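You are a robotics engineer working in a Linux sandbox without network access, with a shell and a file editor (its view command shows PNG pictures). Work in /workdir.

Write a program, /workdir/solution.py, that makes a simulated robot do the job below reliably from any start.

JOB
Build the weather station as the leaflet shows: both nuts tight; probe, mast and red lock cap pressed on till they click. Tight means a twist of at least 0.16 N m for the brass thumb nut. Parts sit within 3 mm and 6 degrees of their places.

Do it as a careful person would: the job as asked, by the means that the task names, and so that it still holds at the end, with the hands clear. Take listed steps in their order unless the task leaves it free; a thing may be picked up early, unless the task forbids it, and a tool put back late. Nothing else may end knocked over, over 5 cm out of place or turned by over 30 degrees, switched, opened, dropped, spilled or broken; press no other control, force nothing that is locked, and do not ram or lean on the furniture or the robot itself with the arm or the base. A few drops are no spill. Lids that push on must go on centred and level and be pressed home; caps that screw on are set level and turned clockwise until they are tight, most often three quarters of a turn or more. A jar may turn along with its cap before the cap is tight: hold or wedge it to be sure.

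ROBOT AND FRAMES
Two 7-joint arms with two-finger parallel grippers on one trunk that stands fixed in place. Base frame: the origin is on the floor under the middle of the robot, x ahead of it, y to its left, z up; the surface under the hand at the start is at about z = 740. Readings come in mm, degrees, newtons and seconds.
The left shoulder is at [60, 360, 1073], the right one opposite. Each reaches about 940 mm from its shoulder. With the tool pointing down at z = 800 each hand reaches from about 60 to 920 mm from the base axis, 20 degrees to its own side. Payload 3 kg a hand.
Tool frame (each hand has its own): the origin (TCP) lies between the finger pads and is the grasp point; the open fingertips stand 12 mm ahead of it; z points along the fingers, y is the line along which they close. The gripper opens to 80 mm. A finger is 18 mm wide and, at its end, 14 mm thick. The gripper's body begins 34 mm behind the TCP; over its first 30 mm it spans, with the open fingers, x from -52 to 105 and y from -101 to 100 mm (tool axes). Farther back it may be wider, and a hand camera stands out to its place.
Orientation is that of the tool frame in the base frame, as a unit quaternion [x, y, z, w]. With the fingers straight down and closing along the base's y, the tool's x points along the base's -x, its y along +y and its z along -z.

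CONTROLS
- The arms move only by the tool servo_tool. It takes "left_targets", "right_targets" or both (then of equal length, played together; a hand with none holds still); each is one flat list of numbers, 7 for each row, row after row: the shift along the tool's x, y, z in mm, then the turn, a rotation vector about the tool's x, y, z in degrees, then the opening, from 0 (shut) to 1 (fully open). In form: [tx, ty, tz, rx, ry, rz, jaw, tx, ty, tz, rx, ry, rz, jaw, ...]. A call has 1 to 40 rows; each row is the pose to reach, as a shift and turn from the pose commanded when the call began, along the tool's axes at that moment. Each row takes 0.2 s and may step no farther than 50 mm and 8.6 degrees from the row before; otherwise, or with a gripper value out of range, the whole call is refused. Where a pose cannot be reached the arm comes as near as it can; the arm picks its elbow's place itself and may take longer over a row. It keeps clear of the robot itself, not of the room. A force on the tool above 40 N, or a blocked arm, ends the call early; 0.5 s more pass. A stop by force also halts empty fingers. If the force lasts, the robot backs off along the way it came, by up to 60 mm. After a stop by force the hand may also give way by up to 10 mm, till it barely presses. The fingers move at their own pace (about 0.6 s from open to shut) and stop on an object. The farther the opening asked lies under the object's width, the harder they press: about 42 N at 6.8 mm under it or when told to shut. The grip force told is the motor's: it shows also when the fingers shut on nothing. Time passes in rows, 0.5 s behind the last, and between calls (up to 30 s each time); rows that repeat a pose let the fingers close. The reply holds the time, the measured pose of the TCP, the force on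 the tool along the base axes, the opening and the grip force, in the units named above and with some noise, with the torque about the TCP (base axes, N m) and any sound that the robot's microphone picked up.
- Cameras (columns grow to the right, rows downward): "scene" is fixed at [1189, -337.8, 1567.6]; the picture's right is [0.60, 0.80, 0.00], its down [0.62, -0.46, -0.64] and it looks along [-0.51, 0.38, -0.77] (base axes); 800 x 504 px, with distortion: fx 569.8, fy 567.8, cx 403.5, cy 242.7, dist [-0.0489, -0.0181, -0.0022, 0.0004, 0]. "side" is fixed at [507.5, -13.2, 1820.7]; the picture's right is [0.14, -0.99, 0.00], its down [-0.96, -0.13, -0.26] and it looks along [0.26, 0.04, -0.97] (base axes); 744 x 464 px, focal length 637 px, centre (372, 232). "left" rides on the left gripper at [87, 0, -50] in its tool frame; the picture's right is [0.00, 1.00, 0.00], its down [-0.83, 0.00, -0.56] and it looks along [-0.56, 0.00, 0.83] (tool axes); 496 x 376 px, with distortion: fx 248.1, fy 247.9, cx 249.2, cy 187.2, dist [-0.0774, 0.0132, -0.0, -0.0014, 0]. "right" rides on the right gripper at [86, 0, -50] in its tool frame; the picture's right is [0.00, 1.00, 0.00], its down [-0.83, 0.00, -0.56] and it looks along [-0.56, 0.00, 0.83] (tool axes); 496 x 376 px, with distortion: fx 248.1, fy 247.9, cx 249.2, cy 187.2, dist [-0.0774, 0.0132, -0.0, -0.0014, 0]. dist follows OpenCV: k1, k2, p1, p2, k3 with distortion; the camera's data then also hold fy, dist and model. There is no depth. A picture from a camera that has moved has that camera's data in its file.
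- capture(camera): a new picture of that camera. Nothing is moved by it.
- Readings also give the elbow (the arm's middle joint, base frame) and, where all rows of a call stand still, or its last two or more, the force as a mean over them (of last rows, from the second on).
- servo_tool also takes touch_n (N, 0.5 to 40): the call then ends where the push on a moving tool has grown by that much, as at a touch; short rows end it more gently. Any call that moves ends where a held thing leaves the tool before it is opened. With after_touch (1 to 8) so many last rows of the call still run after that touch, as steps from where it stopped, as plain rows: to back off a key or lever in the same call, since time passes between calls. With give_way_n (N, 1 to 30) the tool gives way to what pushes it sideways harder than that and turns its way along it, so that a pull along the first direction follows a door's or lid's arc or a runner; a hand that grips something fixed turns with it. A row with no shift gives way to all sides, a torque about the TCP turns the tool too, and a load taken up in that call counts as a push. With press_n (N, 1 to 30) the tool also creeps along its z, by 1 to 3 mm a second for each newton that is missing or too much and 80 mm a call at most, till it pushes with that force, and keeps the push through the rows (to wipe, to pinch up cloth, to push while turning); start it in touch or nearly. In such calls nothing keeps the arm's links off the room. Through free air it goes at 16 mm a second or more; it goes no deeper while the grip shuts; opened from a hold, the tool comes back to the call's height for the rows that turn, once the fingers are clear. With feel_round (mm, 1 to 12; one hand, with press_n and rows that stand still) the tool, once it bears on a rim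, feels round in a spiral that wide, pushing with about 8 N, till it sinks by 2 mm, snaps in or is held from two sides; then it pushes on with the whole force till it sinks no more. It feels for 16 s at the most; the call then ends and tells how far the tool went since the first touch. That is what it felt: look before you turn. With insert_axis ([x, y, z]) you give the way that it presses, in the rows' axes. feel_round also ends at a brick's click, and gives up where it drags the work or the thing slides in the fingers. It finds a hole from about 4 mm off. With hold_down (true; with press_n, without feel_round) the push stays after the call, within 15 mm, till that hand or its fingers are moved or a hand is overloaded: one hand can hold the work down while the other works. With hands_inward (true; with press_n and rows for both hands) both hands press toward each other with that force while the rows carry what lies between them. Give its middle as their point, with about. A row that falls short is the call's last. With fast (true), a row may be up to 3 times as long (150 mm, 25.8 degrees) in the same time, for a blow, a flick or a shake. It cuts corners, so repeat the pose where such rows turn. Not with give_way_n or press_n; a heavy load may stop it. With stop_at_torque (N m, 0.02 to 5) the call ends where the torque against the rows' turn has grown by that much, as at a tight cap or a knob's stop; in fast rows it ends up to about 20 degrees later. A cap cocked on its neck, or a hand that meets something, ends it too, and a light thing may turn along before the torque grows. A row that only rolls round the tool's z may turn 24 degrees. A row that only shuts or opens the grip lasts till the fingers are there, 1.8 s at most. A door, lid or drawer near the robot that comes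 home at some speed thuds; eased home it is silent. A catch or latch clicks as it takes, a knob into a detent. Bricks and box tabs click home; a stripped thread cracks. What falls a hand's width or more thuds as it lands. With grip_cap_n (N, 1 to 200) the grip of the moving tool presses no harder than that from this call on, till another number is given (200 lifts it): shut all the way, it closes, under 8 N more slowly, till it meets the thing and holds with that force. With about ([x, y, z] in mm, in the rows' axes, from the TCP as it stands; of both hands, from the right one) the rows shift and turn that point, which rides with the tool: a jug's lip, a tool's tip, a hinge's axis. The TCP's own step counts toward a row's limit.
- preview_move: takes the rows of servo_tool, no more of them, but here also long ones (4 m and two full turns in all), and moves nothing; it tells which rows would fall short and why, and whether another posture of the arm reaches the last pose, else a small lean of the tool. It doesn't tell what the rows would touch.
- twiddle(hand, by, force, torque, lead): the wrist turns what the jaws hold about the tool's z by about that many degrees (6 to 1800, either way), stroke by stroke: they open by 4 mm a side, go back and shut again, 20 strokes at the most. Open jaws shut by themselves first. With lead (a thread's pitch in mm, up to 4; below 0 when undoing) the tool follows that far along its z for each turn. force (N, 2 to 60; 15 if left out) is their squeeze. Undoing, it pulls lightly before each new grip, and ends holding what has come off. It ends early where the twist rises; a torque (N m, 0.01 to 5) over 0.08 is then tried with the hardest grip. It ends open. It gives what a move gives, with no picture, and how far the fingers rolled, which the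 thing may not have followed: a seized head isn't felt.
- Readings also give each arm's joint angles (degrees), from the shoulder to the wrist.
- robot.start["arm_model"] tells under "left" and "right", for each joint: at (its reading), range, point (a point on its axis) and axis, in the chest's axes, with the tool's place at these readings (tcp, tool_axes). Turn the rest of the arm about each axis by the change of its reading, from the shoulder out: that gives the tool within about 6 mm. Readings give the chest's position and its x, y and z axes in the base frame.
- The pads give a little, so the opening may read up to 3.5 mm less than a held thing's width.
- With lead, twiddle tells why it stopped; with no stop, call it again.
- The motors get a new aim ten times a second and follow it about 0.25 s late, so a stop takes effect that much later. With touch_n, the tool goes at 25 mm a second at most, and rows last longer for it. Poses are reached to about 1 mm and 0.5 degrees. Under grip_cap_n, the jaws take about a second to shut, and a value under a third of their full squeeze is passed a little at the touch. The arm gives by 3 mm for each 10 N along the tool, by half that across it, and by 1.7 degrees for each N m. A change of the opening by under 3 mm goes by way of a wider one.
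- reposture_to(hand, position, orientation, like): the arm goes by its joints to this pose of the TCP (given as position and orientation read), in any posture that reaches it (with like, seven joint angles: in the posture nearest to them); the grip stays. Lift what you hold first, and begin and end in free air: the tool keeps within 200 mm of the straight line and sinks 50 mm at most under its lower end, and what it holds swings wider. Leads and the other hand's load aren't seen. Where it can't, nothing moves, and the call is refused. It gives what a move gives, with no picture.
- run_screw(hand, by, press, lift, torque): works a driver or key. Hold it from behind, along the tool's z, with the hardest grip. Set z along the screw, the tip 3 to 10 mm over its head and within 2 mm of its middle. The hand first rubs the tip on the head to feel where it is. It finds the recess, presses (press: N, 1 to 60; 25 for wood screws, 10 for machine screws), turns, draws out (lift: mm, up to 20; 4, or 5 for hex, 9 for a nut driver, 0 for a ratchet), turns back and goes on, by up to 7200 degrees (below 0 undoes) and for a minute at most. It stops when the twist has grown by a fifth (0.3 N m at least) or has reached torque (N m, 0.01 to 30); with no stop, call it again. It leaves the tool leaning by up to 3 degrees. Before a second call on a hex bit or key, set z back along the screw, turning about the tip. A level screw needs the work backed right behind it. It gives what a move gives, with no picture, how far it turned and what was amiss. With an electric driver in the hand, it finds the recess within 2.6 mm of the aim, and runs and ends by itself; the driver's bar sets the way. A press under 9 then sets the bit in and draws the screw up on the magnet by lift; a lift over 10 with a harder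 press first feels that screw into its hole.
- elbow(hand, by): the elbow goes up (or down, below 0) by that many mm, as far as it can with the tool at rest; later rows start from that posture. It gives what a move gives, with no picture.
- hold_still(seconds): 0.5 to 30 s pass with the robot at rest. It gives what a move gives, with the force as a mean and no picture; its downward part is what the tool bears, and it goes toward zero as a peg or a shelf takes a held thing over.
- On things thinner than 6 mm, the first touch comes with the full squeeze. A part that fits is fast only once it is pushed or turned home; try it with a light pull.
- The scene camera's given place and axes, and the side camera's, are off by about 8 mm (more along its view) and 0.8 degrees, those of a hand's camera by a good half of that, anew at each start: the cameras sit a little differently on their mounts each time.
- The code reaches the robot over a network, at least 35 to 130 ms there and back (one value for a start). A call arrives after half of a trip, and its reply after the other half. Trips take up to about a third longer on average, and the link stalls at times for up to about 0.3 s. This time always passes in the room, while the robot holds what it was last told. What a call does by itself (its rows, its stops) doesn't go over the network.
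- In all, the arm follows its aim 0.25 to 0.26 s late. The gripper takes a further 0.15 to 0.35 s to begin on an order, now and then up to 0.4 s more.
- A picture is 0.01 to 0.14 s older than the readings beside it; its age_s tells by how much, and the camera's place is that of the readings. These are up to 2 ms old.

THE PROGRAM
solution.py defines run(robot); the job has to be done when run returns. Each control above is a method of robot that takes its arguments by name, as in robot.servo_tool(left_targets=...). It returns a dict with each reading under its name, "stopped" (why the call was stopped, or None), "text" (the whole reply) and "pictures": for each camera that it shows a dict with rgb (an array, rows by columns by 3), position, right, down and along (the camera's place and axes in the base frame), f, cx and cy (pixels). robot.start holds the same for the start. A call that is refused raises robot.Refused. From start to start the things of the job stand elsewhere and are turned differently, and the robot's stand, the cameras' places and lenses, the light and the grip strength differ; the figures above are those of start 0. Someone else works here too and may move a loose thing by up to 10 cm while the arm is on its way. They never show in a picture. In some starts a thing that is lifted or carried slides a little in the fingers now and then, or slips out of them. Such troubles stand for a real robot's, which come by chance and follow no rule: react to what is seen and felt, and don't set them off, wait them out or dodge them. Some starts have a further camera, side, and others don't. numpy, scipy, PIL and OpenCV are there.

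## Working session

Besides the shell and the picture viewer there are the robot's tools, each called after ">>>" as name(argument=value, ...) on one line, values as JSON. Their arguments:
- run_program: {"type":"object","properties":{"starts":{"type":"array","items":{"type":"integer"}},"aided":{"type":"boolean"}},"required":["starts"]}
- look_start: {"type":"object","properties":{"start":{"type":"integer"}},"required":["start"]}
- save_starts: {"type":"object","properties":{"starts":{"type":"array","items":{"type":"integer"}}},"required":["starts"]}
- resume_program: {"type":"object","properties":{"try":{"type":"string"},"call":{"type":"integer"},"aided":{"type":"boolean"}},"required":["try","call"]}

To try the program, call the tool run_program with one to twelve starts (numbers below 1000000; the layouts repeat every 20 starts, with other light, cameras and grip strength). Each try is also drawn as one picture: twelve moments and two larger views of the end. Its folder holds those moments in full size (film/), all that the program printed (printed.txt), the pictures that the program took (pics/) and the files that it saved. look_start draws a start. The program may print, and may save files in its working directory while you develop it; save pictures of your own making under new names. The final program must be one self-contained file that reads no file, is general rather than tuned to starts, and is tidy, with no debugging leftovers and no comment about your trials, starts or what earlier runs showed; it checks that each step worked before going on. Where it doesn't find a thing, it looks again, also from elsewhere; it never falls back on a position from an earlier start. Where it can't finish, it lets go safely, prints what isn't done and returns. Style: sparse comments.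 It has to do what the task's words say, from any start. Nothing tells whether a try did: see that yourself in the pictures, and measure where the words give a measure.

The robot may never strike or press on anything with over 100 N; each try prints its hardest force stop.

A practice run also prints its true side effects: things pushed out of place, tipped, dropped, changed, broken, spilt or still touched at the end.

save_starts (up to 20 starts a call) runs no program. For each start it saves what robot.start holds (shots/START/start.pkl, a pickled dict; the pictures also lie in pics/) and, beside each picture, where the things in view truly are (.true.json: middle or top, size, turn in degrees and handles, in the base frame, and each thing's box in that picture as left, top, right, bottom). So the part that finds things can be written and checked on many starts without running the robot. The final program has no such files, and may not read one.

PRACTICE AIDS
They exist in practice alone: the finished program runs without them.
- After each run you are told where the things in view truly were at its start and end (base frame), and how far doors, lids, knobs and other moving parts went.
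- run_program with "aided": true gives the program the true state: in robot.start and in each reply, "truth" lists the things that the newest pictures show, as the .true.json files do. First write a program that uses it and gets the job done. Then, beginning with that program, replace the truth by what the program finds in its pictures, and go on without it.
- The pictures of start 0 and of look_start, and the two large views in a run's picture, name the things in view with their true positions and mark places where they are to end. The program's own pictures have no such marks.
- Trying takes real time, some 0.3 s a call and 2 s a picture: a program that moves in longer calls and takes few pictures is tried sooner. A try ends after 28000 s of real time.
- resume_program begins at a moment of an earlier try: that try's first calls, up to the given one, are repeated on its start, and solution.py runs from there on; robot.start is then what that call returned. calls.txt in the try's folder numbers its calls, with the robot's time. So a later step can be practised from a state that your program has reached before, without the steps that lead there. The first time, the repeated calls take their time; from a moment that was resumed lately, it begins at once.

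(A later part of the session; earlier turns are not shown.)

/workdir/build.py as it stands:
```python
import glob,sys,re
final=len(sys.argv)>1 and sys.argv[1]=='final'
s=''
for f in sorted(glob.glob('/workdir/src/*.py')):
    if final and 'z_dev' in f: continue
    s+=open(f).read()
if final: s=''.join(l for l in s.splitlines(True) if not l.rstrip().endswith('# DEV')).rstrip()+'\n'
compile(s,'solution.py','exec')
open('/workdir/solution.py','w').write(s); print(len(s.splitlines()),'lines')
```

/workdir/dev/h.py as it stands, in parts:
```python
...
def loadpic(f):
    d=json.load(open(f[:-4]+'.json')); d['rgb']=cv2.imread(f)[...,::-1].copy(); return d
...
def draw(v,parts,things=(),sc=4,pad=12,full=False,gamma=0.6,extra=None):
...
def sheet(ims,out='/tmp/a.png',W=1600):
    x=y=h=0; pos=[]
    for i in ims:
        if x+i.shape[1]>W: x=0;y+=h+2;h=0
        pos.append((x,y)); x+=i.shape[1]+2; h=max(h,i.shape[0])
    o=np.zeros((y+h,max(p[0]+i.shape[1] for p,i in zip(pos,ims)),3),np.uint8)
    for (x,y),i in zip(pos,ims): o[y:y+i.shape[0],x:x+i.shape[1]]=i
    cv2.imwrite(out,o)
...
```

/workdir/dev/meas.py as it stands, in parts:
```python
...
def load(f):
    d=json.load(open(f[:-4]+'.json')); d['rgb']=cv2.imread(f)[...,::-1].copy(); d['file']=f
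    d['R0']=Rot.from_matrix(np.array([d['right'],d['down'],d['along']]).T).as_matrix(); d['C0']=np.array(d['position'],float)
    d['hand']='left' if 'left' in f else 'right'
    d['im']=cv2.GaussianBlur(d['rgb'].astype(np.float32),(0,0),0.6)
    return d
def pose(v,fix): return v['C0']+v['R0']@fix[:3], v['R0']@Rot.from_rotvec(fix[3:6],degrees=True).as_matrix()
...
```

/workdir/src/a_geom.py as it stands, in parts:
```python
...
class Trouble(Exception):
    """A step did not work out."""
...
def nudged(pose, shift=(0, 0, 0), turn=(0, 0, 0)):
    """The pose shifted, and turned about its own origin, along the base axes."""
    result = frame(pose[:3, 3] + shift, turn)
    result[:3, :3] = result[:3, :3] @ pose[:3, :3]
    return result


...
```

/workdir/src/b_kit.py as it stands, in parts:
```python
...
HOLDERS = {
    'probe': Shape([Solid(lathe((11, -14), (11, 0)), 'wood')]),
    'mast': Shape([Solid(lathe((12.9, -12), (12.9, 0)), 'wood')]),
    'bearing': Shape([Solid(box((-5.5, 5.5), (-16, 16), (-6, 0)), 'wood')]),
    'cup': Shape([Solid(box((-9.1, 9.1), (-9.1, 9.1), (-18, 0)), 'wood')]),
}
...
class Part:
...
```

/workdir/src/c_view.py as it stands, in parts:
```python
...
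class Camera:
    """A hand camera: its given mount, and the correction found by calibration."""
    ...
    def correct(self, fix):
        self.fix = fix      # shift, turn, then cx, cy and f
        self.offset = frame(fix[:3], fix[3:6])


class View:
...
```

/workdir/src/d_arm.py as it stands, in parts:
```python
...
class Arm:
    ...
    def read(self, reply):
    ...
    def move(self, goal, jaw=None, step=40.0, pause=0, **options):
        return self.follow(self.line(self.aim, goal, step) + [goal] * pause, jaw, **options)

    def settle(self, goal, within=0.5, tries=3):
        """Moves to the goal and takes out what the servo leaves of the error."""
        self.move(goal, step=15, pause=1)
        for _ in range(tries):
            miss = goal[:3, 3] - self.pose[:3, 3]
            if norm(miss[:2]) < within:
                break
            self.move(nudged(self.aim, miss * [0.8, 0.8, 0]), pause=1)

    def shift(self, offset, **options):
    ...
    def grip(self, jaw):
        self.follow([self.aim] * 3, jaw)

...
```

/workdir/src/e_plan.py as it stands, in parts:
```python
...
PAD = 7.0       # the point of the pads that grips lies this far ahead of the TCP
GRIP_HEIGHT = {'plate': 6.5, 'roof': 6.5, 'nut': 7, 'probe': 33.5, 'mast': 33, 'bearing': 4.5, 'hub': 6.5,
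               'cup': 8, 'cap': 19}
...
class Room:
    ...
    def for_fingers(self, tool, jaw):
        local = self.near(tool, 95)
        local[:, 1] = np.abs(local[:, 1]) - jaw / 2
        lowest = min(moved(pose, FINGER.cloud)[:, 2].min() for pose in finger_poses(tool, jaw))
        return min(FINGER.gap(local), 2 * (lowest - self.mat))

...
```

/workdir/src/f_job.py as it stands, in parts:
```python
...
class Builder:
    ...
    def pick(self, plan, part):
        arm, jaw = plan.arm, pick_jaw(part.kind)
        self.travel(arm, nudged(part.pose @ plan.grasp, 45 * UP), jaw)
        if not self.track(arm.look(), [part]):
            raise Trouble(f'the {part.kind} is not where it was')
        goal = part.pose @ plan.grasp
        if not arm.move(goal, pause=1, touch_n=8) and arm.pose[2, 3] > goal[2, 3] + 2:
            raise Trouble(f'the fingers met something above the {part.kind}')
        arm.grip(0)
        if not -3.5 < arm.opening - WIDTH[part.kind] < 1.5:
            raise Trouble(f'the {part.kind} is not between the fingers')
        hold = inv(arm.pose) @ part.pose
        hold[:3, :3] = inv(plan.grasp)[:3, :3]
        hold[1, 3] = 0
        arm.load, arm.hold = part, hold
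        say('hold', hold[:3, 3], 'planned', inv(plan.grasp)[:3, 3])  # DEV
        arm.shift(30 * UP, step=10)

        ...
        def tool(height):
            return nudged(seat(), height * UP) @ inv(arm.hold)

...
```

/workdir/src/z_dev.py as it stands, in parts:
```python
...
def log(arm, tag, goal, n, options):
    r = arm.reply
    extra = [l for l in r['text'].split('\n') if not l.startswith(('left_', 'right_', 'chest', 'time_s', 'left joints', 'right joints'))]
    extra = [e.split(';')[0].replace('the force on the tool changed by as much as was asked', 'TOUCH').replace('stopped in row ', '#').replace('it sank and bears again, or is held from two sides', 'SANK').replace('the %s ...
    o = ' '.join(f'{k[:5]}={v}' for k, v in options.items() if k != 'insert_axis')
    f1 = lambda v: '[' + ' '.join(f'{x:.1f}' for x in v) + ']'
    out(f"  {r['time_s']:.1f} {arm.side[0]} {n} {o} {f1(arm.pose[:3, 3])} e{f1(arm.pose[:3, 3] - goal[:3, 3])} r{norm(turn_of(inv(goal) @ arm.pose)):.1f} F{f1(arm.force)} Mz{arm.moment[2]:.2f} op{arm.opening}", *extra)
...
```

View /workdir/runs/012_start0/film.png

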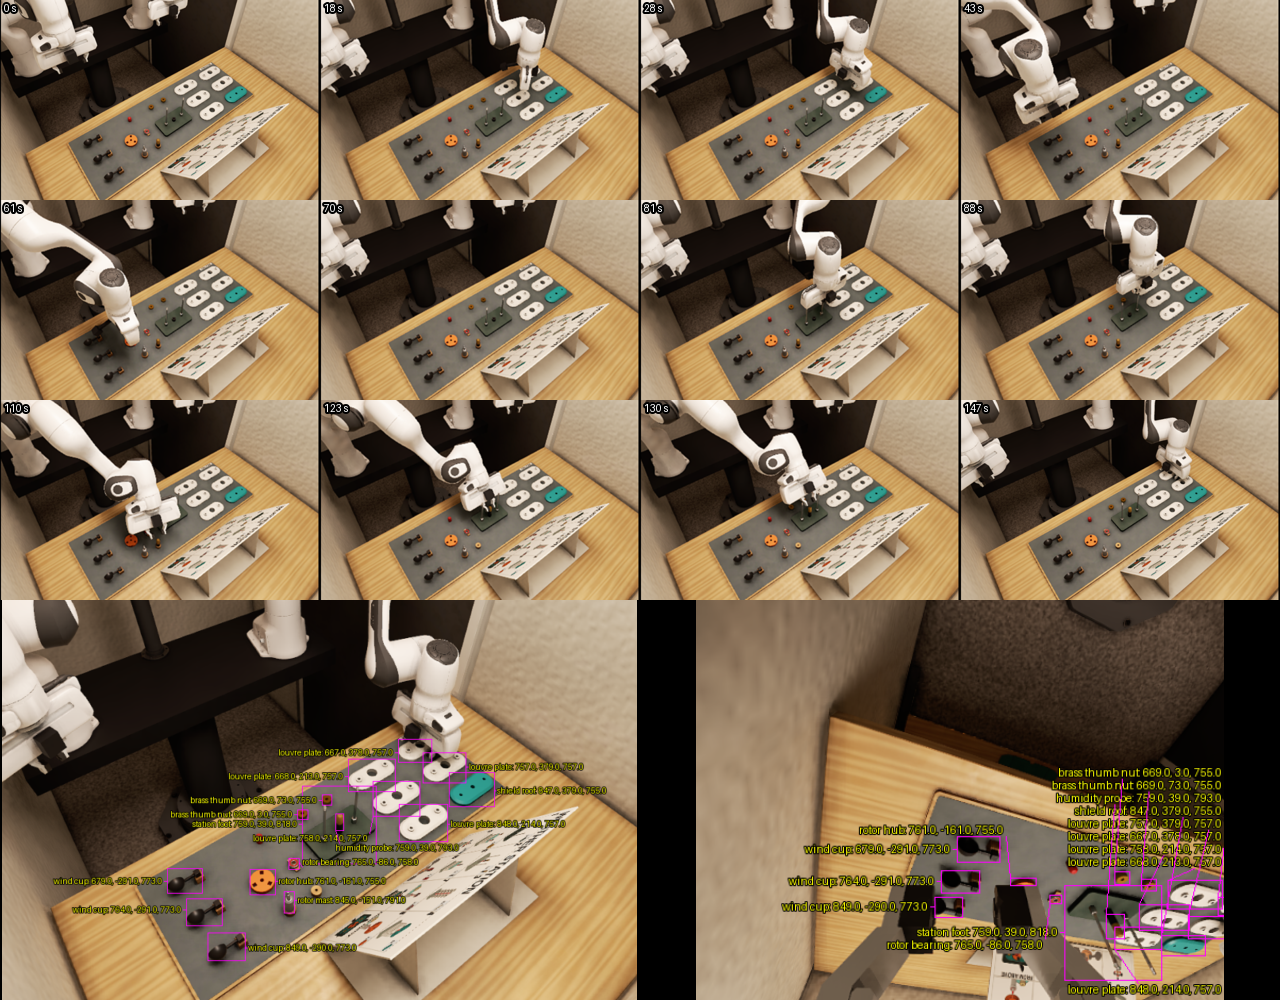

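```bash
cd /workdir && python3 - <<'E'
import re
p='src/e_plan.py'; s=open(p).read()
s=s.replace("GRIP_HEIGHT = {'plate': 6.5, 'roof': 6.5, 'nut': 7, 'probe': 33.5, 'mast': 33, 'bearing': 4.5, 'hub': 6.5,","GRIP_HEIGHT = {'plate': 8, 'roof': 8, 'nut': 8, 'probe': 33.5, 'mast': 33, 'bearing': 4.5, 'hub': 8,")
s=s.replace("2 * (lowest - self.mat))","lowest - self.mat - 1)")
open(p,'w').write(s)
p='src/f_job.py'; s=open(p).read()
s=s.replace("""            raise Trouble(f'the fingers met something above the {part.kind}')
        arm.grip(0)
""","""            raise Trouble(f'the fingers met something above the {part.kind}')
        arm.trim(goal, 1.0)
        arm.grip(0)
""")
open(p,'w').write(s)
p='src/d_arm.py'; s=open(p).read()
s=s.replace('''    def settle(self, goal, within=0.5, tries=3):
        """Moves to the goal and takes out what the servo leaves of the error."""
        self.move(goal, step=15, pause=1)
        for _ in range(tries):
            miss = goal[:3, 3] - self.pose[:3, 3]
            if norm(miss[:2]) < within:
                break
            self.move(nudged(self.aim, miss * [0.8, 0.8, 0]), pause=1)
''','''    def trim(self, goal, within, axes=(1, 1, 1)):
        """Takes out what the servo leaves of the error."""
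        for _ in range(3):
            miss = (goal[:3, 3] - self.pose[:3, 3]) * axes
            if norm(miss) < within:
                break
            self.move(nudged(self.aim, miss * 0.8), pause=1)

    def settle(self, goal):
        self.move(goal, step=15, pause=1)
        self.trim(goal, 0.5, (1, 1, 0))
''')
open(p,'w').write(s)
E
python3 build.py
```

```text
1181 lines
```

>>> run_program(starts=[0,5,19])

```text
start 0: the program ran to its end; ended at 306 s after 124 calls; force stops 0; side effects: wx louvre4 is still touched; picture: runs/013_start0/film.png
truly, at the start (base frame, mm): station foot middle [789.0, 39.0, 818.0], turned -90.0 degrees; louvre plate middle [668.0, 213.0, 757.0], turned -90.0 degrees; louvre plate middle [758.0, 214.0, 757.0], turned -90.0 degrees; louvre plate middle [848.0, 214.0, 757.0], turned -90.0 degrees; louvre plate middle [667.0, 378.0, 757.0], turned -90.0 degrees; louvre plate middle [757.0, 379.0, 757.0], turned -90.0 degrees; shield roof middle [847.0, 379.0, 755.0], turned -90.0 degrees; rotor bearing middle [765.0, -86.0, 758.0], turned -90.0 degrees; rotor hub middle [761.0, -161.0, 755.0], turned -90.0 degrees; wind cup middle [679.0, -291.0, 773.0], turned -90.0 degrees; wind cup middle [764.0, -291.0, 773.0], turned -90.0 degrees; wind cup middle [849.0, -290.0, 773.0], turned -90.0 degrees; humidity probe middle [845.0, -86.0, 779.0], turned -90.0 degrees; brass thumb nut middle [669.0, 73.0, 755.0], turned -90.0 degrees; brass thumb nut middle [669.0, 3.0, 755.0], turned -90.0 degrees; rotor mast middle [845.0, -151.0, 791.0], turned -90.0 degrees
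truly, at the end (base frame, mm): station foot middle [762.0, 39.0, 818.0], turned -91.0 degrees; louvre plate middle [762.0, 38.0, 804.0], turned -91.0 degrees; louvre plate middle [758.0, 213.0, 757.0], turned -90.0 degrees; louvre plate middle [848.0, 214.0, 757.0], turned -90.0 degrees; louvre plate middle [761.0, 38.0, 787.0], turned -90.0 degrees; louvre plate middle [762.0, 38.0, 871.0], turned -91.0 degrees; shield roof middle [847.0, 379.0, 755.0], turned -90.0 degrees; rotor bearing middle [765.0, -87.0, 758.0], turned -90.0 degrees; rotor hub middle [761.0, -162.0, 755.0], turned -90.0 degrees; wind cup middle [680.0, -292.0, 773.0], turned -90.0 degrees; wind cup middle [765.0, -291.0, 773.0], turned -90.0 degrees; wind cup middle [850.0, -290.0, 773.0], turned -90.0 degrees; humidity probe middle [762.0, 39.0, 793.0], turned -77.0 degrees; brass thumb nut middle [669.0, 73.0, 755.0], turned -90.0 degrees; brass thumb nut middle [670.0, 3.0, 755.0], turned -90.0 degrees; rotor mast middle [846.0, -151.0, 791.0], turned -90.0 degrees
Not finished: the plate does not go on

start 5: the program ran to its end; ended at 275 s after 120 calls; force stops 0; side effects: none; picture: runs/013_start5/film.png
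truly, at the start (base frame, mm): station foot middle [790.0, 30.0, 818.0], turned -90.0 degrees; louvre plate middle [669.0, 205.0, 757.0], turned -90.0 degrees; louvre plate middle [759.0, 205.0, 757.0], turned -90.0 degrees; louvre plate middle [849.0, 206.0, 757.0], turned -90.0 degrees; louvre plate middle [668.0, 370.0, 757.0], turned -90.0 degrees; louvre plate middle [758.0, 370.0, 757.0], turned -90.0 degrees; shield roof middle [848.0, 371.0, 755.0], turned -90.0 degrees; rotor bearing middle [766.0, -95.0, 758.0], turned -90.0 degrees; rotor hub middle [761.0, -170.0, 755.0], turned -90.0 degrees; wind cup middle [680.0, -300.0, 773.0], turned -90.0 degrees; wind cup middle [765.0, -299.0, 773.0], turned -90.0 degrees; wind cup middle [850.0, -299.0, 773.0], turned -90.0 degrees; humidity probe middle [846.0, -94.0, 779.0], turned -90.0 degrees; brass thumb nut middle [670.0, 65.0, 755.0], turned -90.0 degrees; brass thumb nut middle [670.0, -5.0, 755.0], turned -90.0 degrees; rotor mast middle [846.0, -159.0, 791.0], turned -90.0 degrees
truly, at the end (base frame, mm): station foot middle [754.0, 31.0, 818.0], turned -89.0 degrees; louvre plate middle [754.0, 31.0, 804.0], turned -89.0 degrees; louvre plate middle [759.0, 205.0, 757.0], turned -90.0 degrees; louvre plate middle [849.0, 206.0, 757.0], turned -90.0 degrees; louvre plate middle [754.0, 31.0, 787.0], turned -89.0 degrees; louvre plate middle [754.0, 31.0, 821.0], turned -89.0 degrees; shield roof middle [848.0, 371.0, 755.0], turned -90.0 degrees; rotor bearing middle [766.0, -95.0, 758.0], turned -90.0 degrees; rotor hub middle [761.0, -170.0, 755.0], turned -90.0 degrees; wind cup middle [680.0, -300.0, 773.0], turned -90.0 degrees; wind cup middle [765.0, -299.0, 773.0], turned -90.0 degrees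; wind cup middle [850.0, -299.0, 773.0], turned -90.0 degrees; humidity probe middle [754.0, 31.0, 793.0], turned -78.0 degrees; brass thumb nut middle [670.0, 65.0, 755.0], turned -90.0 degrees; brass thumb nut middle [670.0, -5.0, 755.0], turned -90.0 degrees; rotor mast middle [846.0, -159.0, 791.0], turned -90.0 degrees
Not finished: the left hand was stopped on its way

start 19: the program ran to its end; ended at 339 s after 145 calls; force stops 0; side effects: wx louvre2 is still touched; picture: runs/013_start19/film.png
truly, at the start (base frame, mm): station foot middle [791.0, 33.0, 818.0], turned -90.0 degrees; louvre plate middle [670.0, 208.0, 757.0], turned -90.0 degrees; louvre plate middle [760.0, 208.0, 757.0], turned -90.0 degrees; louvre plate middle [850.0, 208.0, 757.0], turned -90.0 degrees; louvre plate middle [669.0, 373.0, 757.0], turned -90.0 degrees; louvre plate middle [759.0, 373.0, 757.0], turned -90.0 degrees; shield roof middle [849.0, 373.0, 755.0], turned -90.0 degrees; rotor bearing middle [766.0, -92.0, 758.0], turned -90.0 degrees; rotor hub middle [761.0, -167.0, 755.0], turned -90.0 degrees; wind cup middle [680.0, -297.0, 773.0], turned -90.0 degrees; wind cup middle [765.0, -297.0, 773.0], turned -90.0 degrees; wind cup middle [850.0, -296.0, 773.0], turned -90.0 degrees; humidity probe middle [846.0, -92.0, 779.0], turned -90.0 degrees; brass thumb nut middle [671.0, 68.0, 755.0], turned -90.0 degrees; brass thumb nut middle [671.0, -2.0, 755.0], turned -90.0 degrees; rotor mast middle [846.0, -157.0, 791.0], turned -90.0 degrees
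truly, at the end (base frame, mm): station foot middle [756.0, 34.0, 818.0], turned -90.0 degrees; louvre plate middle [756.0, 34.0, 804.0], turned -90.0 degrees; louvre plate middle [756.0, 34.0, 838.0], turned -90.0 degrees; louvre plate middle [755.0, 35.0, 856.0], turned -90.0 degrees; louvre plate middle [755.0, 34.0, 787.0], turned -90.0 degrees; louvre plate middle [756.0, 34.0, 821.0], turned -90.0 degrees; shield roof middle [849.0, 373.0, 755.0], turned -90.0 degrees; rotor bearing middle [766.0, -92.0, 758.0], turned -90.0 degrees; rotor hub middle [761.0, -167.0, 755.0], turned -90.0 degrees; wind cup middle [680.0, -297.0, 773.0], turned -90.0 degrees; wind cup middle [765.0, -297.0, 773.0], turned -90.0 degrees; wind cup middle [850.0, -296.0, 773.0], turned -90.0 degrees; humidity probe middle [756.0, 34.0, 793.0], turned -78.0 degrees; brass thumb nut middle [670.0, 67.0, 755.0], turned -90.0 degrees; brass thumb nut middle [671.0, -3.0, 755.0], turned -90.0 degrees; rotor mast middle [846.0, -157.0, 791.0], turned -90.0 degrees
Not finished: the plate does not go on
```

```bash
cd /workdir && cat > lg.sh <<'E'
#!/bin/bash
# lg.sh run [from-pattern-count] : log from the Nth plan on
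awk -v n=${2:-1} -v m=${3:-999} '/=== plan/{c++} c>=n && c<=m' runs/$1/log.txt | grep -v "^  pic\|^$" | cut -c1-${4:-200}
E
chmod +x lg.sh; ./lg.sh 013_start0 2
```

```text
=== plan plate left lean 0 yaw -90 seat 0 spin -180 release 54 grip [ 0. -0. 15.]
  151.8 r 22  [479.8 -387.7 1021.6] e[-0.2 2.3 1.6] r0.3 F[0.7 0.1 0.6] Mz-0.01 op21.7
  157.5 l 21  [667.2 377.1 808.7] e[1.0 -0.3 0.2] r0.0 F[-0.1 -0.3 -0.8] Mz-0.01 op74.2
track plate 1 [(0.78), (0.78)] [0.1 0.4 0. ] 0.25
  160.3 l 3 touch=8 [668.2 377.4 764.4] e[1.9 -0.4 0.9] r0.3 F[-0.9 0.7 0.0] Mz-0.03 op74.2
  161.3 l 2  [666.5 377.3 763.6] e[1.8 -0.9 0.8] r0.3 F[0.3 -0.6 0.0] Mz0.02 op74.2
  163.5 l 3  [666.5 377.3 763.6] e[1.8 -0.9 0.8] r0.3 F[-0.1 -0.3 0.2] Mz-0.03 op56.7
hold [ 0.49  0.   15.09] planned [ 0. -0. 15.]
  164.9 l 4  [664.9 378.0 791.6] e[0.2 -0.2 -1.2] r0.3 F[0.0 0.7 -0.9] Mz0.00 op56.7
  170.3 l 23  [759.8 40.7 925.3] e[0.3 1.3 0.7] r0.4 F[0.1 0.1 0.2] Mz0.00 op56.7
check_hold 0.22 0.64 [ 1.01 -0.68 -0.06] [ 0.13 -0.02  0.21]
track foot 2 [(0.39), (0.3)] [-1.15 -0.92  0.  ] -0.72
  171.9 l 3  [759.9 37.5 905.1] e[0.9 0.1 -0.4] r0.4 F[-0.2 0.2 0.3] Mz0.05 op56.7
  172.9 l 2  [759.3 36.9 906.0] e[1.0 -0.4 0.5] r0.4 F[-0.4 -0.4 -0.1] Mz0.00 op56.7
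  173.9 l 2  [759.4 37.0 905.9] e[1.4 -0.7 0.4] r0.4 F[0.5 0.2 -0.8] Mz0.01 op56.7
  174.9 l 2  [758.5 37.5 904.9] e[0.8 -0.5 -0.6] r0.4 F[0.1 -0.3 -1.4] Mz0.03 op56.7
  176.1 l 12 touch=4 [758.4 37.3 901.8] e[0.7 -0.7 54.1] r0.4 F[-0.6 -0.9 -0.6] Mz-0.02 op56.7 #3: TOUCH
height 108.30 off [-0.56 -0.09]
  179.3 l 13  [760.3 37.3 898.9] e[1.3 -0.1 0.1] r0.6 F[-1.9 4.4 0.5] Mz0.06 op56.7
  180.7 l 11 touch=4 [760.0 37.4 891.2] e[1.0 0.0 44.3] r0.4 F[0.9 0.5 0.6] Mz0.02 op56.7 #3: TOUCH
height 97.70 off [1.01 0.03]
  183.9 l 13  [760.2 37.3 891.0] e[1.2 -0.1 2.8] r0.5 F[-0.5 1.6 4.0] Mz0.02 op56.7
  187.1 l 13  [760.1 37.6 890.6] e[1.1 0.2 2.4] r0.4 F[-0.5 1.6 4.3] Mz-0.01 op56.7
  190.3 l 13  [760.5 37.6 890.8] e[1.5 0.2 2.6] r0.2 F[-1.4 2.0 1.8] Mz0.09 op56.7
  191.7 l 9 touch=4 [760.1 37.5 879.1] e[1.1 0.1 34.7] r0.3 F[0.5 0.6 0.0] Mz0.05 op56.7 #4: TOUCH
height 85.60 off [1.12 0.18]
  195.0 l 13  [760.1 37.5 879.1] e[1.1 0.1 3.0] r0.4 F[-0.2 2.4 7.3] Mz0.06 op56.7
  198.2 l 13  [760.2 37.4 879.1] e[1.2 0.0 3.0] r0.4 F[-1.0 2.8 6.8] Mz0.08 op56.7
  201.4 l 13  [760.2 37.6 878.8] e[1.2 0.2 2.7] r0.2 F[-1.1 0.9 4.2] Mz0.10 op56.7
  204.6 l 13  [761.2 37.8 875.6] e[2.2 0.4 -0.5] r0.2 F[1.6 3.5 -0.9] Mz0.05 op56.7
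  206.4 l 6 touch=4 [760.8 38.1 848.0] e[1.8 0.7 0.5] r0.4 F[3.4 2.2 0.1] Mz0.11 op56.7
height 54.50 off [1.84 0.71]
  208.3 l 3  [760.8 38.1 847.8] e[1.8 0.7 0.3] r0.4 F[-0.1 -0.5 0.0] Mz0.00 op64.6
  210.1 l 6  [759.2 36.0 897.5] e[0.2 -1.4 -0.0] r0.4 F[-0.7 0.6 -0.3] Mz0.02 op64.6
track foot 3 [(0.52), (0.55)] [ 2.32 -0.47  0.  ] 0.33
placed plate 0.73 [-0.01 -0.43 30.39] 0.10 -179.60
=== plan plate left lean 0 yaw -90 seat 0 spin -180 release 36 grip [ 0. -0. 15.]
  214.3 l 14  [668.6 211.8 807.6] e[1.4 -0.6 -0.9] r0.2 F[0.4 -0.4 -0.8] Mz0.00 op73.8
track plate 1 [(0.74), (0.74)] [0.27 0.27 0.  ] -0.06
  217.2 l 3 touch=8 [668.4 212.1 764.2] e[1.0 -0.5 0.7] r0.2 F[0.4 -0.4 0.2] Mz0.01 op73.8
  218.2 l 2  [667.3 213.1 763.3] e[0.6 0.0 0.3] r0.2 F[-0.1 -0.4 0.0] Mz0.00 op73.8
  220.0 l 3  [667.4 213.1 763.2] e[0.7 0.0 0.2] r0.2 F[0.2 0.3 -0.1] Mz-0.01 op56.8
hold [-0.5   0.   14.69] planned [ 0. -0. 15.]
  221.4 l 4  [667.3 212.4 793.9] e[0.6 -0.7 0.9] r0.2 F[-0.4 -0.1 -0.4] Mz-0.03 op56.8
  225.8 l 18  [762.0 38.9 924.9] e[1.3 -0.1 0.7] r0.3 F[0.3 -0.2 0.1] Mz0.00 op56.8
check_hold 0.19 0.40 [ 0.7  -0.68  0.31] [ 0.07  0.1  -0.01]
track foot 3 [(0.51), (0.51)] [ 0.27 -0.02  0.  ] 0.27
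  227.4 l 3  [763.1 38.0 905.1] e[1.5 -0.3 -0.4] r0.2 F[-0.5 0.4 -0.3] Mz-0.03 op56.8
  228.4 l 2  [761.5 37.9 905.1] e[1.1 -0.6 -0.4] r0.2 F[0.5 1.0 -0.2] Mz0.00 op56.8
  230.0 l 12 touch=4 [761.5 38.4 890.9] e[1.1 -0.1 44.5] r0.2 F[-0.7 0.3 -0.3] Mz0.03 op56.8 #5: TOUCH
height 80.40 off [-0.08  0.15]
  233.2 l 13  [762.2 38.1 890.6] e[0.6 -0.2 2.7] r0.2 F[-2.2 2.1 5.1] Mz-0.05 op56.8
  236.4 l 13  [762.5 38.0 890.6] e[0.9 -0.3 2.7] r0.0 F[-4.8 2.3 5.4] Mz-0.08 op56.8
  239.7 l 13  [762.1 38.2 888.7] e[0.5 -0.1 0.8] r0.2 F[-1.8 2.5 0.9] Mz-0.09 op56.8
  241.1 l 9 touch=4 [762.1 38.2 878.8] e[0.5 -0.1 33.6] r0.2 F[-0.6 0.5 0.1] Mz-0.03 op56.8 #4: TOUCH
height 68.30 off [ 0.48 -0.05]
  244.3 l 13  [762.2 38.1 878.8] e[0.6 -0.2 3.0] r0.3 F[-1.4 0.9 4.9] Mz-0.04 op56.8
  247.5 l 13  [762.2 38.1 878.8] e[0.6 -0.2 3.0] r0.3 F[-1.2 1.2 5.5] Mz-0.04 op56.8
  250.7 l 13  [762.3 38.3 876.9] e[0.7 0.0 1.1] r0.2 F[-1.8 4.4 1.1] Mz-0.05 op56.8
  252.7 l 7 touch=4 [762.1 38.3 845.2] e[0.5 0.0 0.3] r0.2 F[-0.5 1.4 0.5] Mz-0.01 op56.8
height 34.70 off [0.48 0.05]
  254.3 l 3  [762.1 38.3 844.8] e[0.5 0.0 -0.1] r0.2 F[-0.3 -0.8 -0.1] Mz-0.02 op65.0
  256.1 l 6  [762.9 38.9 894.5] e[1.3 0.6 -0.4] r0.2 F[-0.5 -0.5 0.1] Mz0.02 op65.0
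track foot 4 [(0.57), (0.57)] [0.07 0.16 0.  ] -0.13
placed plate 0.68 [ 0.08  0.07 47.26] 0.10 -179.80
=== plan plate left lean 0 yaw -90 seat 0 spin -180 release 21 grip [ 0. -0. 15.]
  261.3 l 16  [755.6 377.2 807.9] e[-0.4 -0.8 -0.6] r0.3 F[0.2 0.2 0.7] Mz0.03 op73.9
track plate 1 [(0.82), (0.82)] [0.24 0.03 0.  ] -0.08
  264.2 l 3 touch=8 [757.0 377.0 763.7] e[0.8 -1.1 0.2] r0.3 F[0.9 0.4 -0.7] Mz-0.01 op73.9
  265.2 l 2  [756.8 378.3 763.9] e[1.2 -0.6 0.5] r0.3 F[0.0 -0.6 -0.7] Mz0.00 op73.9
  267.3 l 3  [756.8 378.3 763.9] e[1.2 -0.6 0.5] r0.3 F[0.3 -0.3 0.7] Mz-0.01 op56.6
hold [-0.23  0.   15.39] planned [ 0. -0. 15.]
  268.7 l 4  [757.4 377.8 793.3] e[1.8 -1.1 -0.1] r0.2 F[0.6 -0.6 -0.6] Mz0.00 op56.6
  274.2 l 23  [762.9 39.0 926.3] e[1.9 0.2 1.4] r0.2 F[-0.2 -0.7 -0.2] Mz0.00 op56.6
check_hold 0.18 0.63 [ 1.3  -0.71 -0.01] [0.34 0.11 0.05]
track foot 4 [(0.54), (0.54)] [ 0.09 -0.14  0.  ] -0.25
  275.9 l 3  [763.1 37.7 906.4] e[1.4 0.3 0.5] r0.2 F[-0.8 -0.7 -0.9] Mz-0.02 op56.6
  276.9 l 2  [762.4 36.6 906.0] e[1.8 -0.6 0.1] r0.2 F[0.8 0.2 -0.2] Mz-0.02 op56.6
  277.9 l 2  [761.4 37.3 906.0] e[1.3 -0.5 0.1] r0.2 F[0.9 0.4 -0.4] Mz-0.03 op56.6
  279.1 l 12 touch=4 [760.8 36.9 902.4] e[0.7 -0.9 54.1] r0.2 F[0.2 0.2 0.1] Mz0.01 op56.6 #3: TOUCH
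height 74.50 off [-0.9  -0.54]
  282.3 l 13  [762.7 37.8 899.2] e[1.0 0.4 -0.2] r0.3 F[-4.1 1.8 0.7] Mz0.03 op56.6
  283.7 l 11 touch=4 [762.2 38.0 891.5] e[0.5 0.6 42.9] r0.1 F[0.0 0.6 0.2] Mz0.03 op56.6 #4: TOUCH
height 63.60 off [0.48 0.58]
  286.9 l 13  [762.5 37.9 891.5] e[0.8 0.5 3.0] r0.2 F[-2.1 0.0 6.1] Mz0.05 op56.6
  290.2 l 13  [762.5 37.9 891.5] e[0.8 0.5 3.0] r0.3 F[-0.8 1.7 3.6] Mz0.01 op56.6
  293.4 l 13  [762.5 37.8 889.7] e[0.8 0.4 1.2] r0.3 F[-3.0 3.0 1.4] Mz0.03 op56.6
  294.5 l 9 touch=4 [762.4 37.8 889.2] e[0.7 0.4 42.0] r0.1 F[-1.4 1.3 -0.2] Mz0.05 op56.6 #2: TOUCH
height 61.30 off [0.68 0.38]
  297.7 l 13  [762.7 37.8 888.0] e[1.0 0.4 1.8] r0.3 F[-3.7 4.4 1.9] Mz0.02 op56.6
  299.0 l 8 touch=4 [762.3 37.9 879.5] e[0.6 0.5 32.9] r0.2 F[0.1 2.6 0.1] Mz-0.03 op56.6 #4: TOUCH
height 51.60 off [0.6 0.5]
  302.3 l 13  [762.6 37.8 879.5] e[0.9 0.4 3.0] r0.3 F[-1.4 2.1 4.5] Mz0.03 op56.6
  305.5 l 13  [762.5 37.9 877.4] e[0.8 0.5 0.9] r0.2 F[-3.2 4.7 1.7] Mz-0.02 op56.6
```

```bash
cd /workdir && ./lg.sh 013_start5 5; echo; ./lg.sh 013_start19 6
```

```text
=== plan plate left lean 0 yaw -90 seat 0 spin -180 release 3 grip [ 0. -0. 15.]
  263.2 l 12  [757.5 203.8 804.5] e[-1.3 -1.1 -4.2] r0.5 F[0.5 0.1 -0.2] Mz0.01 op73.8
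  264.1 l 2  [759.4 204.8 809.5] e[0.6 -0.1 0.8] r0.5 F[0.0 0.2 0.1] Mz-0.02 op73.8
track plate 1 [(0.68), (0.68)] [0.18 0.13 0.  ] 0.09
  266.8 l 3 touch=8 [761.2 206.0 764.6] e[2.2 1.0 0.9] r0.6 F[0.6 -0.8 -0.4] Mz0.01 op73.8
  267.8 l 2  [758.9 204.2 764.5] e[1.7 -0.0 1.5] r0.6 F[0.7 -0.1 0.9] Mz0.02 op73.8
  268.7 l 2  [758.2 204.8 764.5] e[0.9 -0.0 2.2] r0.6 F[0.5 0.2 -0.1] Mz0.01 op73.8
  269.7 l 2  [759.2 205.7 764.3] e[1.3 0.7 2.6] r0.6 F[0.2 0.0 0.5] Mz0.02 op73.8
  271.2 l 3  [759.2 204.7 764.3] e[1.3 -0.3 2.6] r0.5 F[0.3 -0.5 -0.1] Mz0.00 op56.8
hold [ 0.37  0.   15.6 ] planned [ 0. -0. 15.]
  272.6 l 4  [759.0 204.5 794.3] e[1.1 -0.5 2.6] r0.5 F[-0.5 0.2 0.4] Mz0.03 op56.8
  275.0 l 17  [757.1 159.5 927.9] e[3.0 128.8 2.6] r0.6 F[-0.1 -2.5 0.0] Mz0.01 op0.0 heard: thud #9: the held thing left the tool

=== plan plate left lean 12 yaw -90 seat 0 spin -180 release 0 grip [ 1.46 -0.   16.35]
  277.5 l 14  [850.6 207.8 809.4] e[1.0 -2.0 0.2] r0.2 F[0.1 1.2 0.4] Mz0.03 op73.6
track plate 1 [(0.76), (0.76)] [ 0.28 -0.28  0.  ] -0.17
  280.2 l 3 touch=8 [850.3 208.1 764.2] e[0.5 -1.4 -0.0] r0.3 F[0.5 0.0 0.5] Mz-0.01 op73.6
  281.2 l 2  [850.0 208.6 763.8] e[0.5 -2.0 -0.4] r0.3 F[0.9 -1.1 1.0] Mz-0.05 op73.6
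  282.2 l 2  [849.1 209.5 764.7] e[-0.3 -1.8 0.1] r0.3 F[0.7 0.5 -0.3] Mz-0.03 op73.6
  284.3 l 3  [849.2 209.5 764.8] e[-0.2 -1.8 0.2] r0.3 F[-0.3 -0.2 -0.4] Mz-0.02 op56.6
hold [ 2.12  0.   16.85] planned [ 1.98  0.   16.29]
  285.6 l 4  [849.8 209.6 794.9] e[0.4 -1.7 0.3] r0.3 F[-0.8 -0.4 0.2] Mz0.00 op56.6
  289.9 l 18  [754.9 34.9 925.6] e[-0.4 -1.3 -0.2] r0.1 F[-0.5 -0.2 -1.0] Mz-0.02 op56.5
check_hold 0.02 0.13 [0.08 0.03 0.95] [0.18 1.82 0.34]
track foot 6 [(0.53), (0.53)] [-0.13 -0.06  0.  ] -0.41
  291.8 l 3  [754.8 35.4 907.8] e[-0.3 -1.4 0.1] r0.2 F[0.1 -0.6 -0.6] Mz0.00 op56.5
  292.8 l 2  [755.3 36.7 907.8] e[-0.1 -1.3 0.1] r0.2 F[0.4 0.4 -0.5] Mz0.00 op56.5
  295.4 l 9 touch=4 [756.0 36.3 867.3] e[0.6 -1.7 4.2] r0.1 F[0.9 -0.7 -0.7] Mz0.03 op56.5 #9: TOUCH
height 3.60 off [ 0.9  -0.54]
  298.6 l 13  [755.7 35.8 867.1] e[0.6 -1.0 2.8] r0.5 F[2.1 1.6 3.4] Mz0.07 op56.5
  301.8 l 13  [755.6 35.8 867.0] e[0.5 -1.0 2.7] r0.4 F[1.3 0.6 3.0] Mz0.06 op56.5
  304.9 l 13  [755.7 35.9 866.6] e[0.6 -0.9 2.3] r0.3 F[-0.2 0.0 3.3] Mz0.07 op56.5
  308.1 l 13  [755.3 36.3 866.4] e[0.2 -0.5 2.1] r0.4 F[0.0 -0.8 2.6] Mz-0.02 op56.5
  308.9 l 1 touch=4 [755.3 36.2 865.7] e[0.2 -0.6 4.6] r0.4 F[-0.3 1.0 6.1] Mz-0.01 op56.5
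height 2.00 off [ 0.28 -0.62]
  312.2 l 13  [755.2 35.4 865.6] e[0.1 -1.4 2.9] r0.2 F[0.8 0.5 4.6] Mz0.06 op56.5
  315.4 l 13  [755.1 35.7 865.6] e[-0.0 -1.1 2.9] r0.2 F[0.6 0.0 4.7] Mz0.01 op56.5
  318.5 l 13  [755.0 35.7 865.6] e[-0.1 -1.1 2.9] r0.2 F[-0.3 0.1 4.9] Mz0.02 op56.5
  321.7 l 13  [755.2 35.7 865.6] e[0.1 -1.1 2.9] r0.2 F[-1.2 0.1 4.3] Mz-0.02 op56.5
  322.5 l 1 touch=4 [755.4 35.7 865.6] e[0.3 -1.1 5.3] r0.2 F[-1.1 0.9 7.5] Mz-0.01 op56.5
height 1.90 off [ 0.3  -1.15]
  325.7 l 13  [755.5 35.9 865.5] e[0.4 -0.9 2.9] r0.4 F[-1.3 -0.2 12.8] Mz0.00 op56.5
  328.9 l 13  [755.4 36.1 865.7] e[0.3 -0.7 3.1] r0.4 F[-0.2 -0.2 12.7] Mz0.01 op56.5
  332.0 l 13  [755.5 36.6 865.7] e[0.4 -0.2 3.1] r0.6 F[-0.4 -0.3 12.3] Mz0.01 op56.5
  335.2 l 13  [755.7 35.7 865.7] e[0.6 -1.1 3.1] r0.4 F[0.7 -1.0 12.5] Mz0.01 op56.5
  336.2 l 1 touch=4 [755.5 36.5 865.8] e[0.4 -0.3 5.7] r0.2 F[-0.1 -0.2 1.8] Mz0.01 op56.5 #1: TOUCH
height 2.10 off [ 0.43 -0.37]
  339.4 l 13  [755.0 36.5 866.2] e[-0.1 -0.3 3.4] r0.3 F[0.0 0.2 0.4] Mz0.01 op56.5
```

```bash
cd /workdir && cat dev/h.py; ls runs/013_start19/pics | tail -4; ls runs/013_start19/*.pkl | tail -2; grep -n "pic " runs/013_start19/log.txt | tail -2
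```

```text
import os; os.environ["OMP_NUM_THREADS"]=os.environ["OPENBLAS_NUM_THREADS"]="1"
import sys,json,glob,pickle,os,time
import numpy as np,cv2
np.set_printoptions(precision=2,suppress=True,linewidth=200)
for _f in sorted(glob.glob('/workdir/src/*.py')): exec(compile(open(_f).read(),_f,'exec'))
def loadpic(f):
    d=json.load(open(f[:-4]+'.json')); d['rgb']=cv2.imread(f)[...,::-1].copy(); return d
def start(i): return pickle.load(open(f'/workdir/shots/{i%20}/start.pkl','rb'))
def truth(i):
    out=[]
    for f in sorted(glob.glob(f'/workdir/shots/{i%20}/pics/*.true.json')):
        for t in json.load(open(f))['things']:
            if not any(t['name']==o['name'] and t['centre']==o['centre'] for o in out): out.append(t)
    return out
KIND={'station foot':('foot',69.5),'louvre plate':('plate',8),'shield roof':('roof',6),'rotor bearing':('bearing',3),'rotor hub':('hub',6),'wind cup':('cup',6),'humidity probe':('probe',16),'brass thumb nut':('nut',6),'rotor mast':('mast',30),'lock cap':('cap',12)}
def true_parts(i):
    out=[]
    for t in truth(i):
        if t['name'] not in KIND: continue
        k,h=KIND[t['name']]; T=at(*t['centre'],t['yaw'])@at(0,0,-h)
        if k=='foot': T[2,3]=749
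        if k=='cup': T=T@at(-29,-3,0)@frame(turn=(0,2,0))
        out.append(Part(k,T))
    return out
def cams(i):
    s=start(i); out={}
    for h in ('left','right'):
        T=frame(s[h+'_position']); T[:3,:3]=Rotation.from_quat(s[h+'_orientation']).as_matrix()
        out[h]=Camera(inv(T)@camera_pose(s['pictures'][h]))
    return out
def views(run,cam,opening=80):
    out={}
    for f in sorted(glob.glob(f'/workdir/runs/{run}/pics/*.png')):
        n=os.path.basename(f)[:-4]; h=n.split('_')[1]
        if h in cam:
            p=loadpic(f); v=View(p,cam[h],opening); v.raw=p['rgb']; v.hand=h; v.name=n; out[n]=v
    return out
def draw(v,parts,things=(),sc=4,pad=12,full=False,gamma=0.6,extra=None):
    P=[v.outline(p,things)[0] for p in parts]+([extra] if extra is not None else [])
    uv=v.project(np.vstack(P))
    if full or len(uv)==0: lo,hi=np.zeros(2,int),v.size
    else: lo=np.maximum(uv.min(0)-pad,0).astype(int); hi=np.minimum(uv.max(0)+pad,v.size).astype(int)
    im=cv2.resize(v.raw[lo[1]:hi[1],lo[0]:hi[0],::-1],None,fx=sc,fy=sc,interpolation=cv2.INTER_CUBIC)
    im=(255*(im/255.)**gamma).astype(np.uint8)
    for p in (uv-lo+.5)*sc-.5: cv2.circle(im,tuple(np.round(p*16).astype(int).tolist()),int(10+2*sc),(0,255,0),-1,cv2.LINE_AA,4)
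    return im
def sheet(ims,out='/tmp/a.png',W=1600):
    x=y=h=0; pos=[]
    for i in ims:
        if x+i.shape[1]>W: x=0;y+=h+2;h=0
        pos.append((x,y)); x+=i.shape[1]+2; h=max(h,i.shape[0])
    o=np.zeros((y+h,max(p[0]+i.shape[1] for p,i in zip(pos,ims)),3),np.uint8)
    for (x,y),i in zip(pos,ims): o[y:y+i.shape[0],x:x+i.shape[1]]=i
    cv2.imwrite(out,o)
def cal0():
    X=pickle.load(open('/workdir/dev/X.pkl','rb')); c=cams(0)
    for h in c: c[h].correct(np.array([X[h+str(i)] for i in range(6)]+[0.5,0.5,0]))
    return c
KIT=[('foot',0,0)]+[('plate',-175,y) for y in (-120,-30,60)]+[('plate',-340,y) for y in (-120,-30)]+[('roof',-340,60),('nut',-35,-120),('nut',35,-120),('probe',125,55),('mast',190,55),('bearing',125,-25),('hub',200,-30),('cap',150,-120)]+[('cup',300,y) for y in (-115,-30,55)]
def kit_parts(i):
    T=[p for p in true_parts(i) if p.kind!='cup']; F=[p for p in T if p.kind=='foot'][0].pose
    A=np.array([min(([x,y,0] for k,x,y in KIT if k==p.kind),key=lambda q:norm(moved(F,np.array(q,float))[:2]-p.position[:2])) for p in T],float); B=np.array([p.position for p in T])
    x=least_squares(lambda x:(moved(at(x[0],x[1],0,x[2]),A)-B)[:,:2].ravel(),[*F[:2,3],yaw_of(F)]).x
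    return [Part(k,at(x[0],x[1],749,x[2])@at(a,b,HOLDER_HEIGHT.get(k,0))@frame(turn=(0,2*(k=='cup'),0))) for k,a,b in KIT]
145_left.json
145_left.png
153_left.json
153_left.png
runs/013_start19/state028.pkl
runs/013_start19/state029.pkl
217:  pic 28 left drift 0.99
226:  pic 29 left drift 0.97
```

```bash
cd /workdir && cat >> dev/h.py <<'E'
def state(run,n):
    s=pickle.load(open(f'/workdir/runs/{run}/state{n:03d}.pkl','rb'))
    fs=[f for f in sorted(glob.glob(f'/workdir/runs/{run}/pics/*.png'),key=lambda f:int(os.path.basename(f).split('_')[0])) if int(os.path.basename(f).split('_')[0])>0]
    p=loadpic(fs[n-1]); c=Camera(s['mount']); c.correct(s['fix']); c.grey=s['grey']
    v=View(p,c,s['opening']); v.raw=p['rgb']; v.file=fs[n-1]
    s['built']=[Part(*x) for x in s['built']]; s['loose']=[Part(*x) for x in s['loose']]; s['holders']=[Part('holder',T,HOLDERS[k]) for k,T in s['holders']]
    s['held']=[Part(s['load'][0],v.tool@s['load'][1])] if s['load'] else []
    return v,s
E
cat > dev/ov.py <<'E'
# ov.py scale run:n ... : overlays
exec(open('/workdir/dev/h.py').read())
sc=float(sys.argv[1]); ims=[]
for a in sys.argv[2:]:
    run,n=a.split(':')[:2]; v,s=state(run,int(n)); mode=a.split(':')[2] if a.count(':')>1 else 'b'
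    ps=s['built']+s['held']+(s['loose'] if 'l' in mode else [])
    if 'n' in mode: ims.append(cv2.resize((255*(v.raw[...,::-1]/255.)**0.7).astype(np.uint8),None,fx=sc,fy=sc,interpolation=cv2.INTER_CUBIC)); continue
    ims.append(draw(v,ps,ps+s['holders'],sc,25,full='f' in mode,gamma=0.75))
sheet(ims)
E
timeout 100 python3 -u dev/ov.py 2 013_start19:29:f 013_start19:26:f
```

```text
(no output)
```

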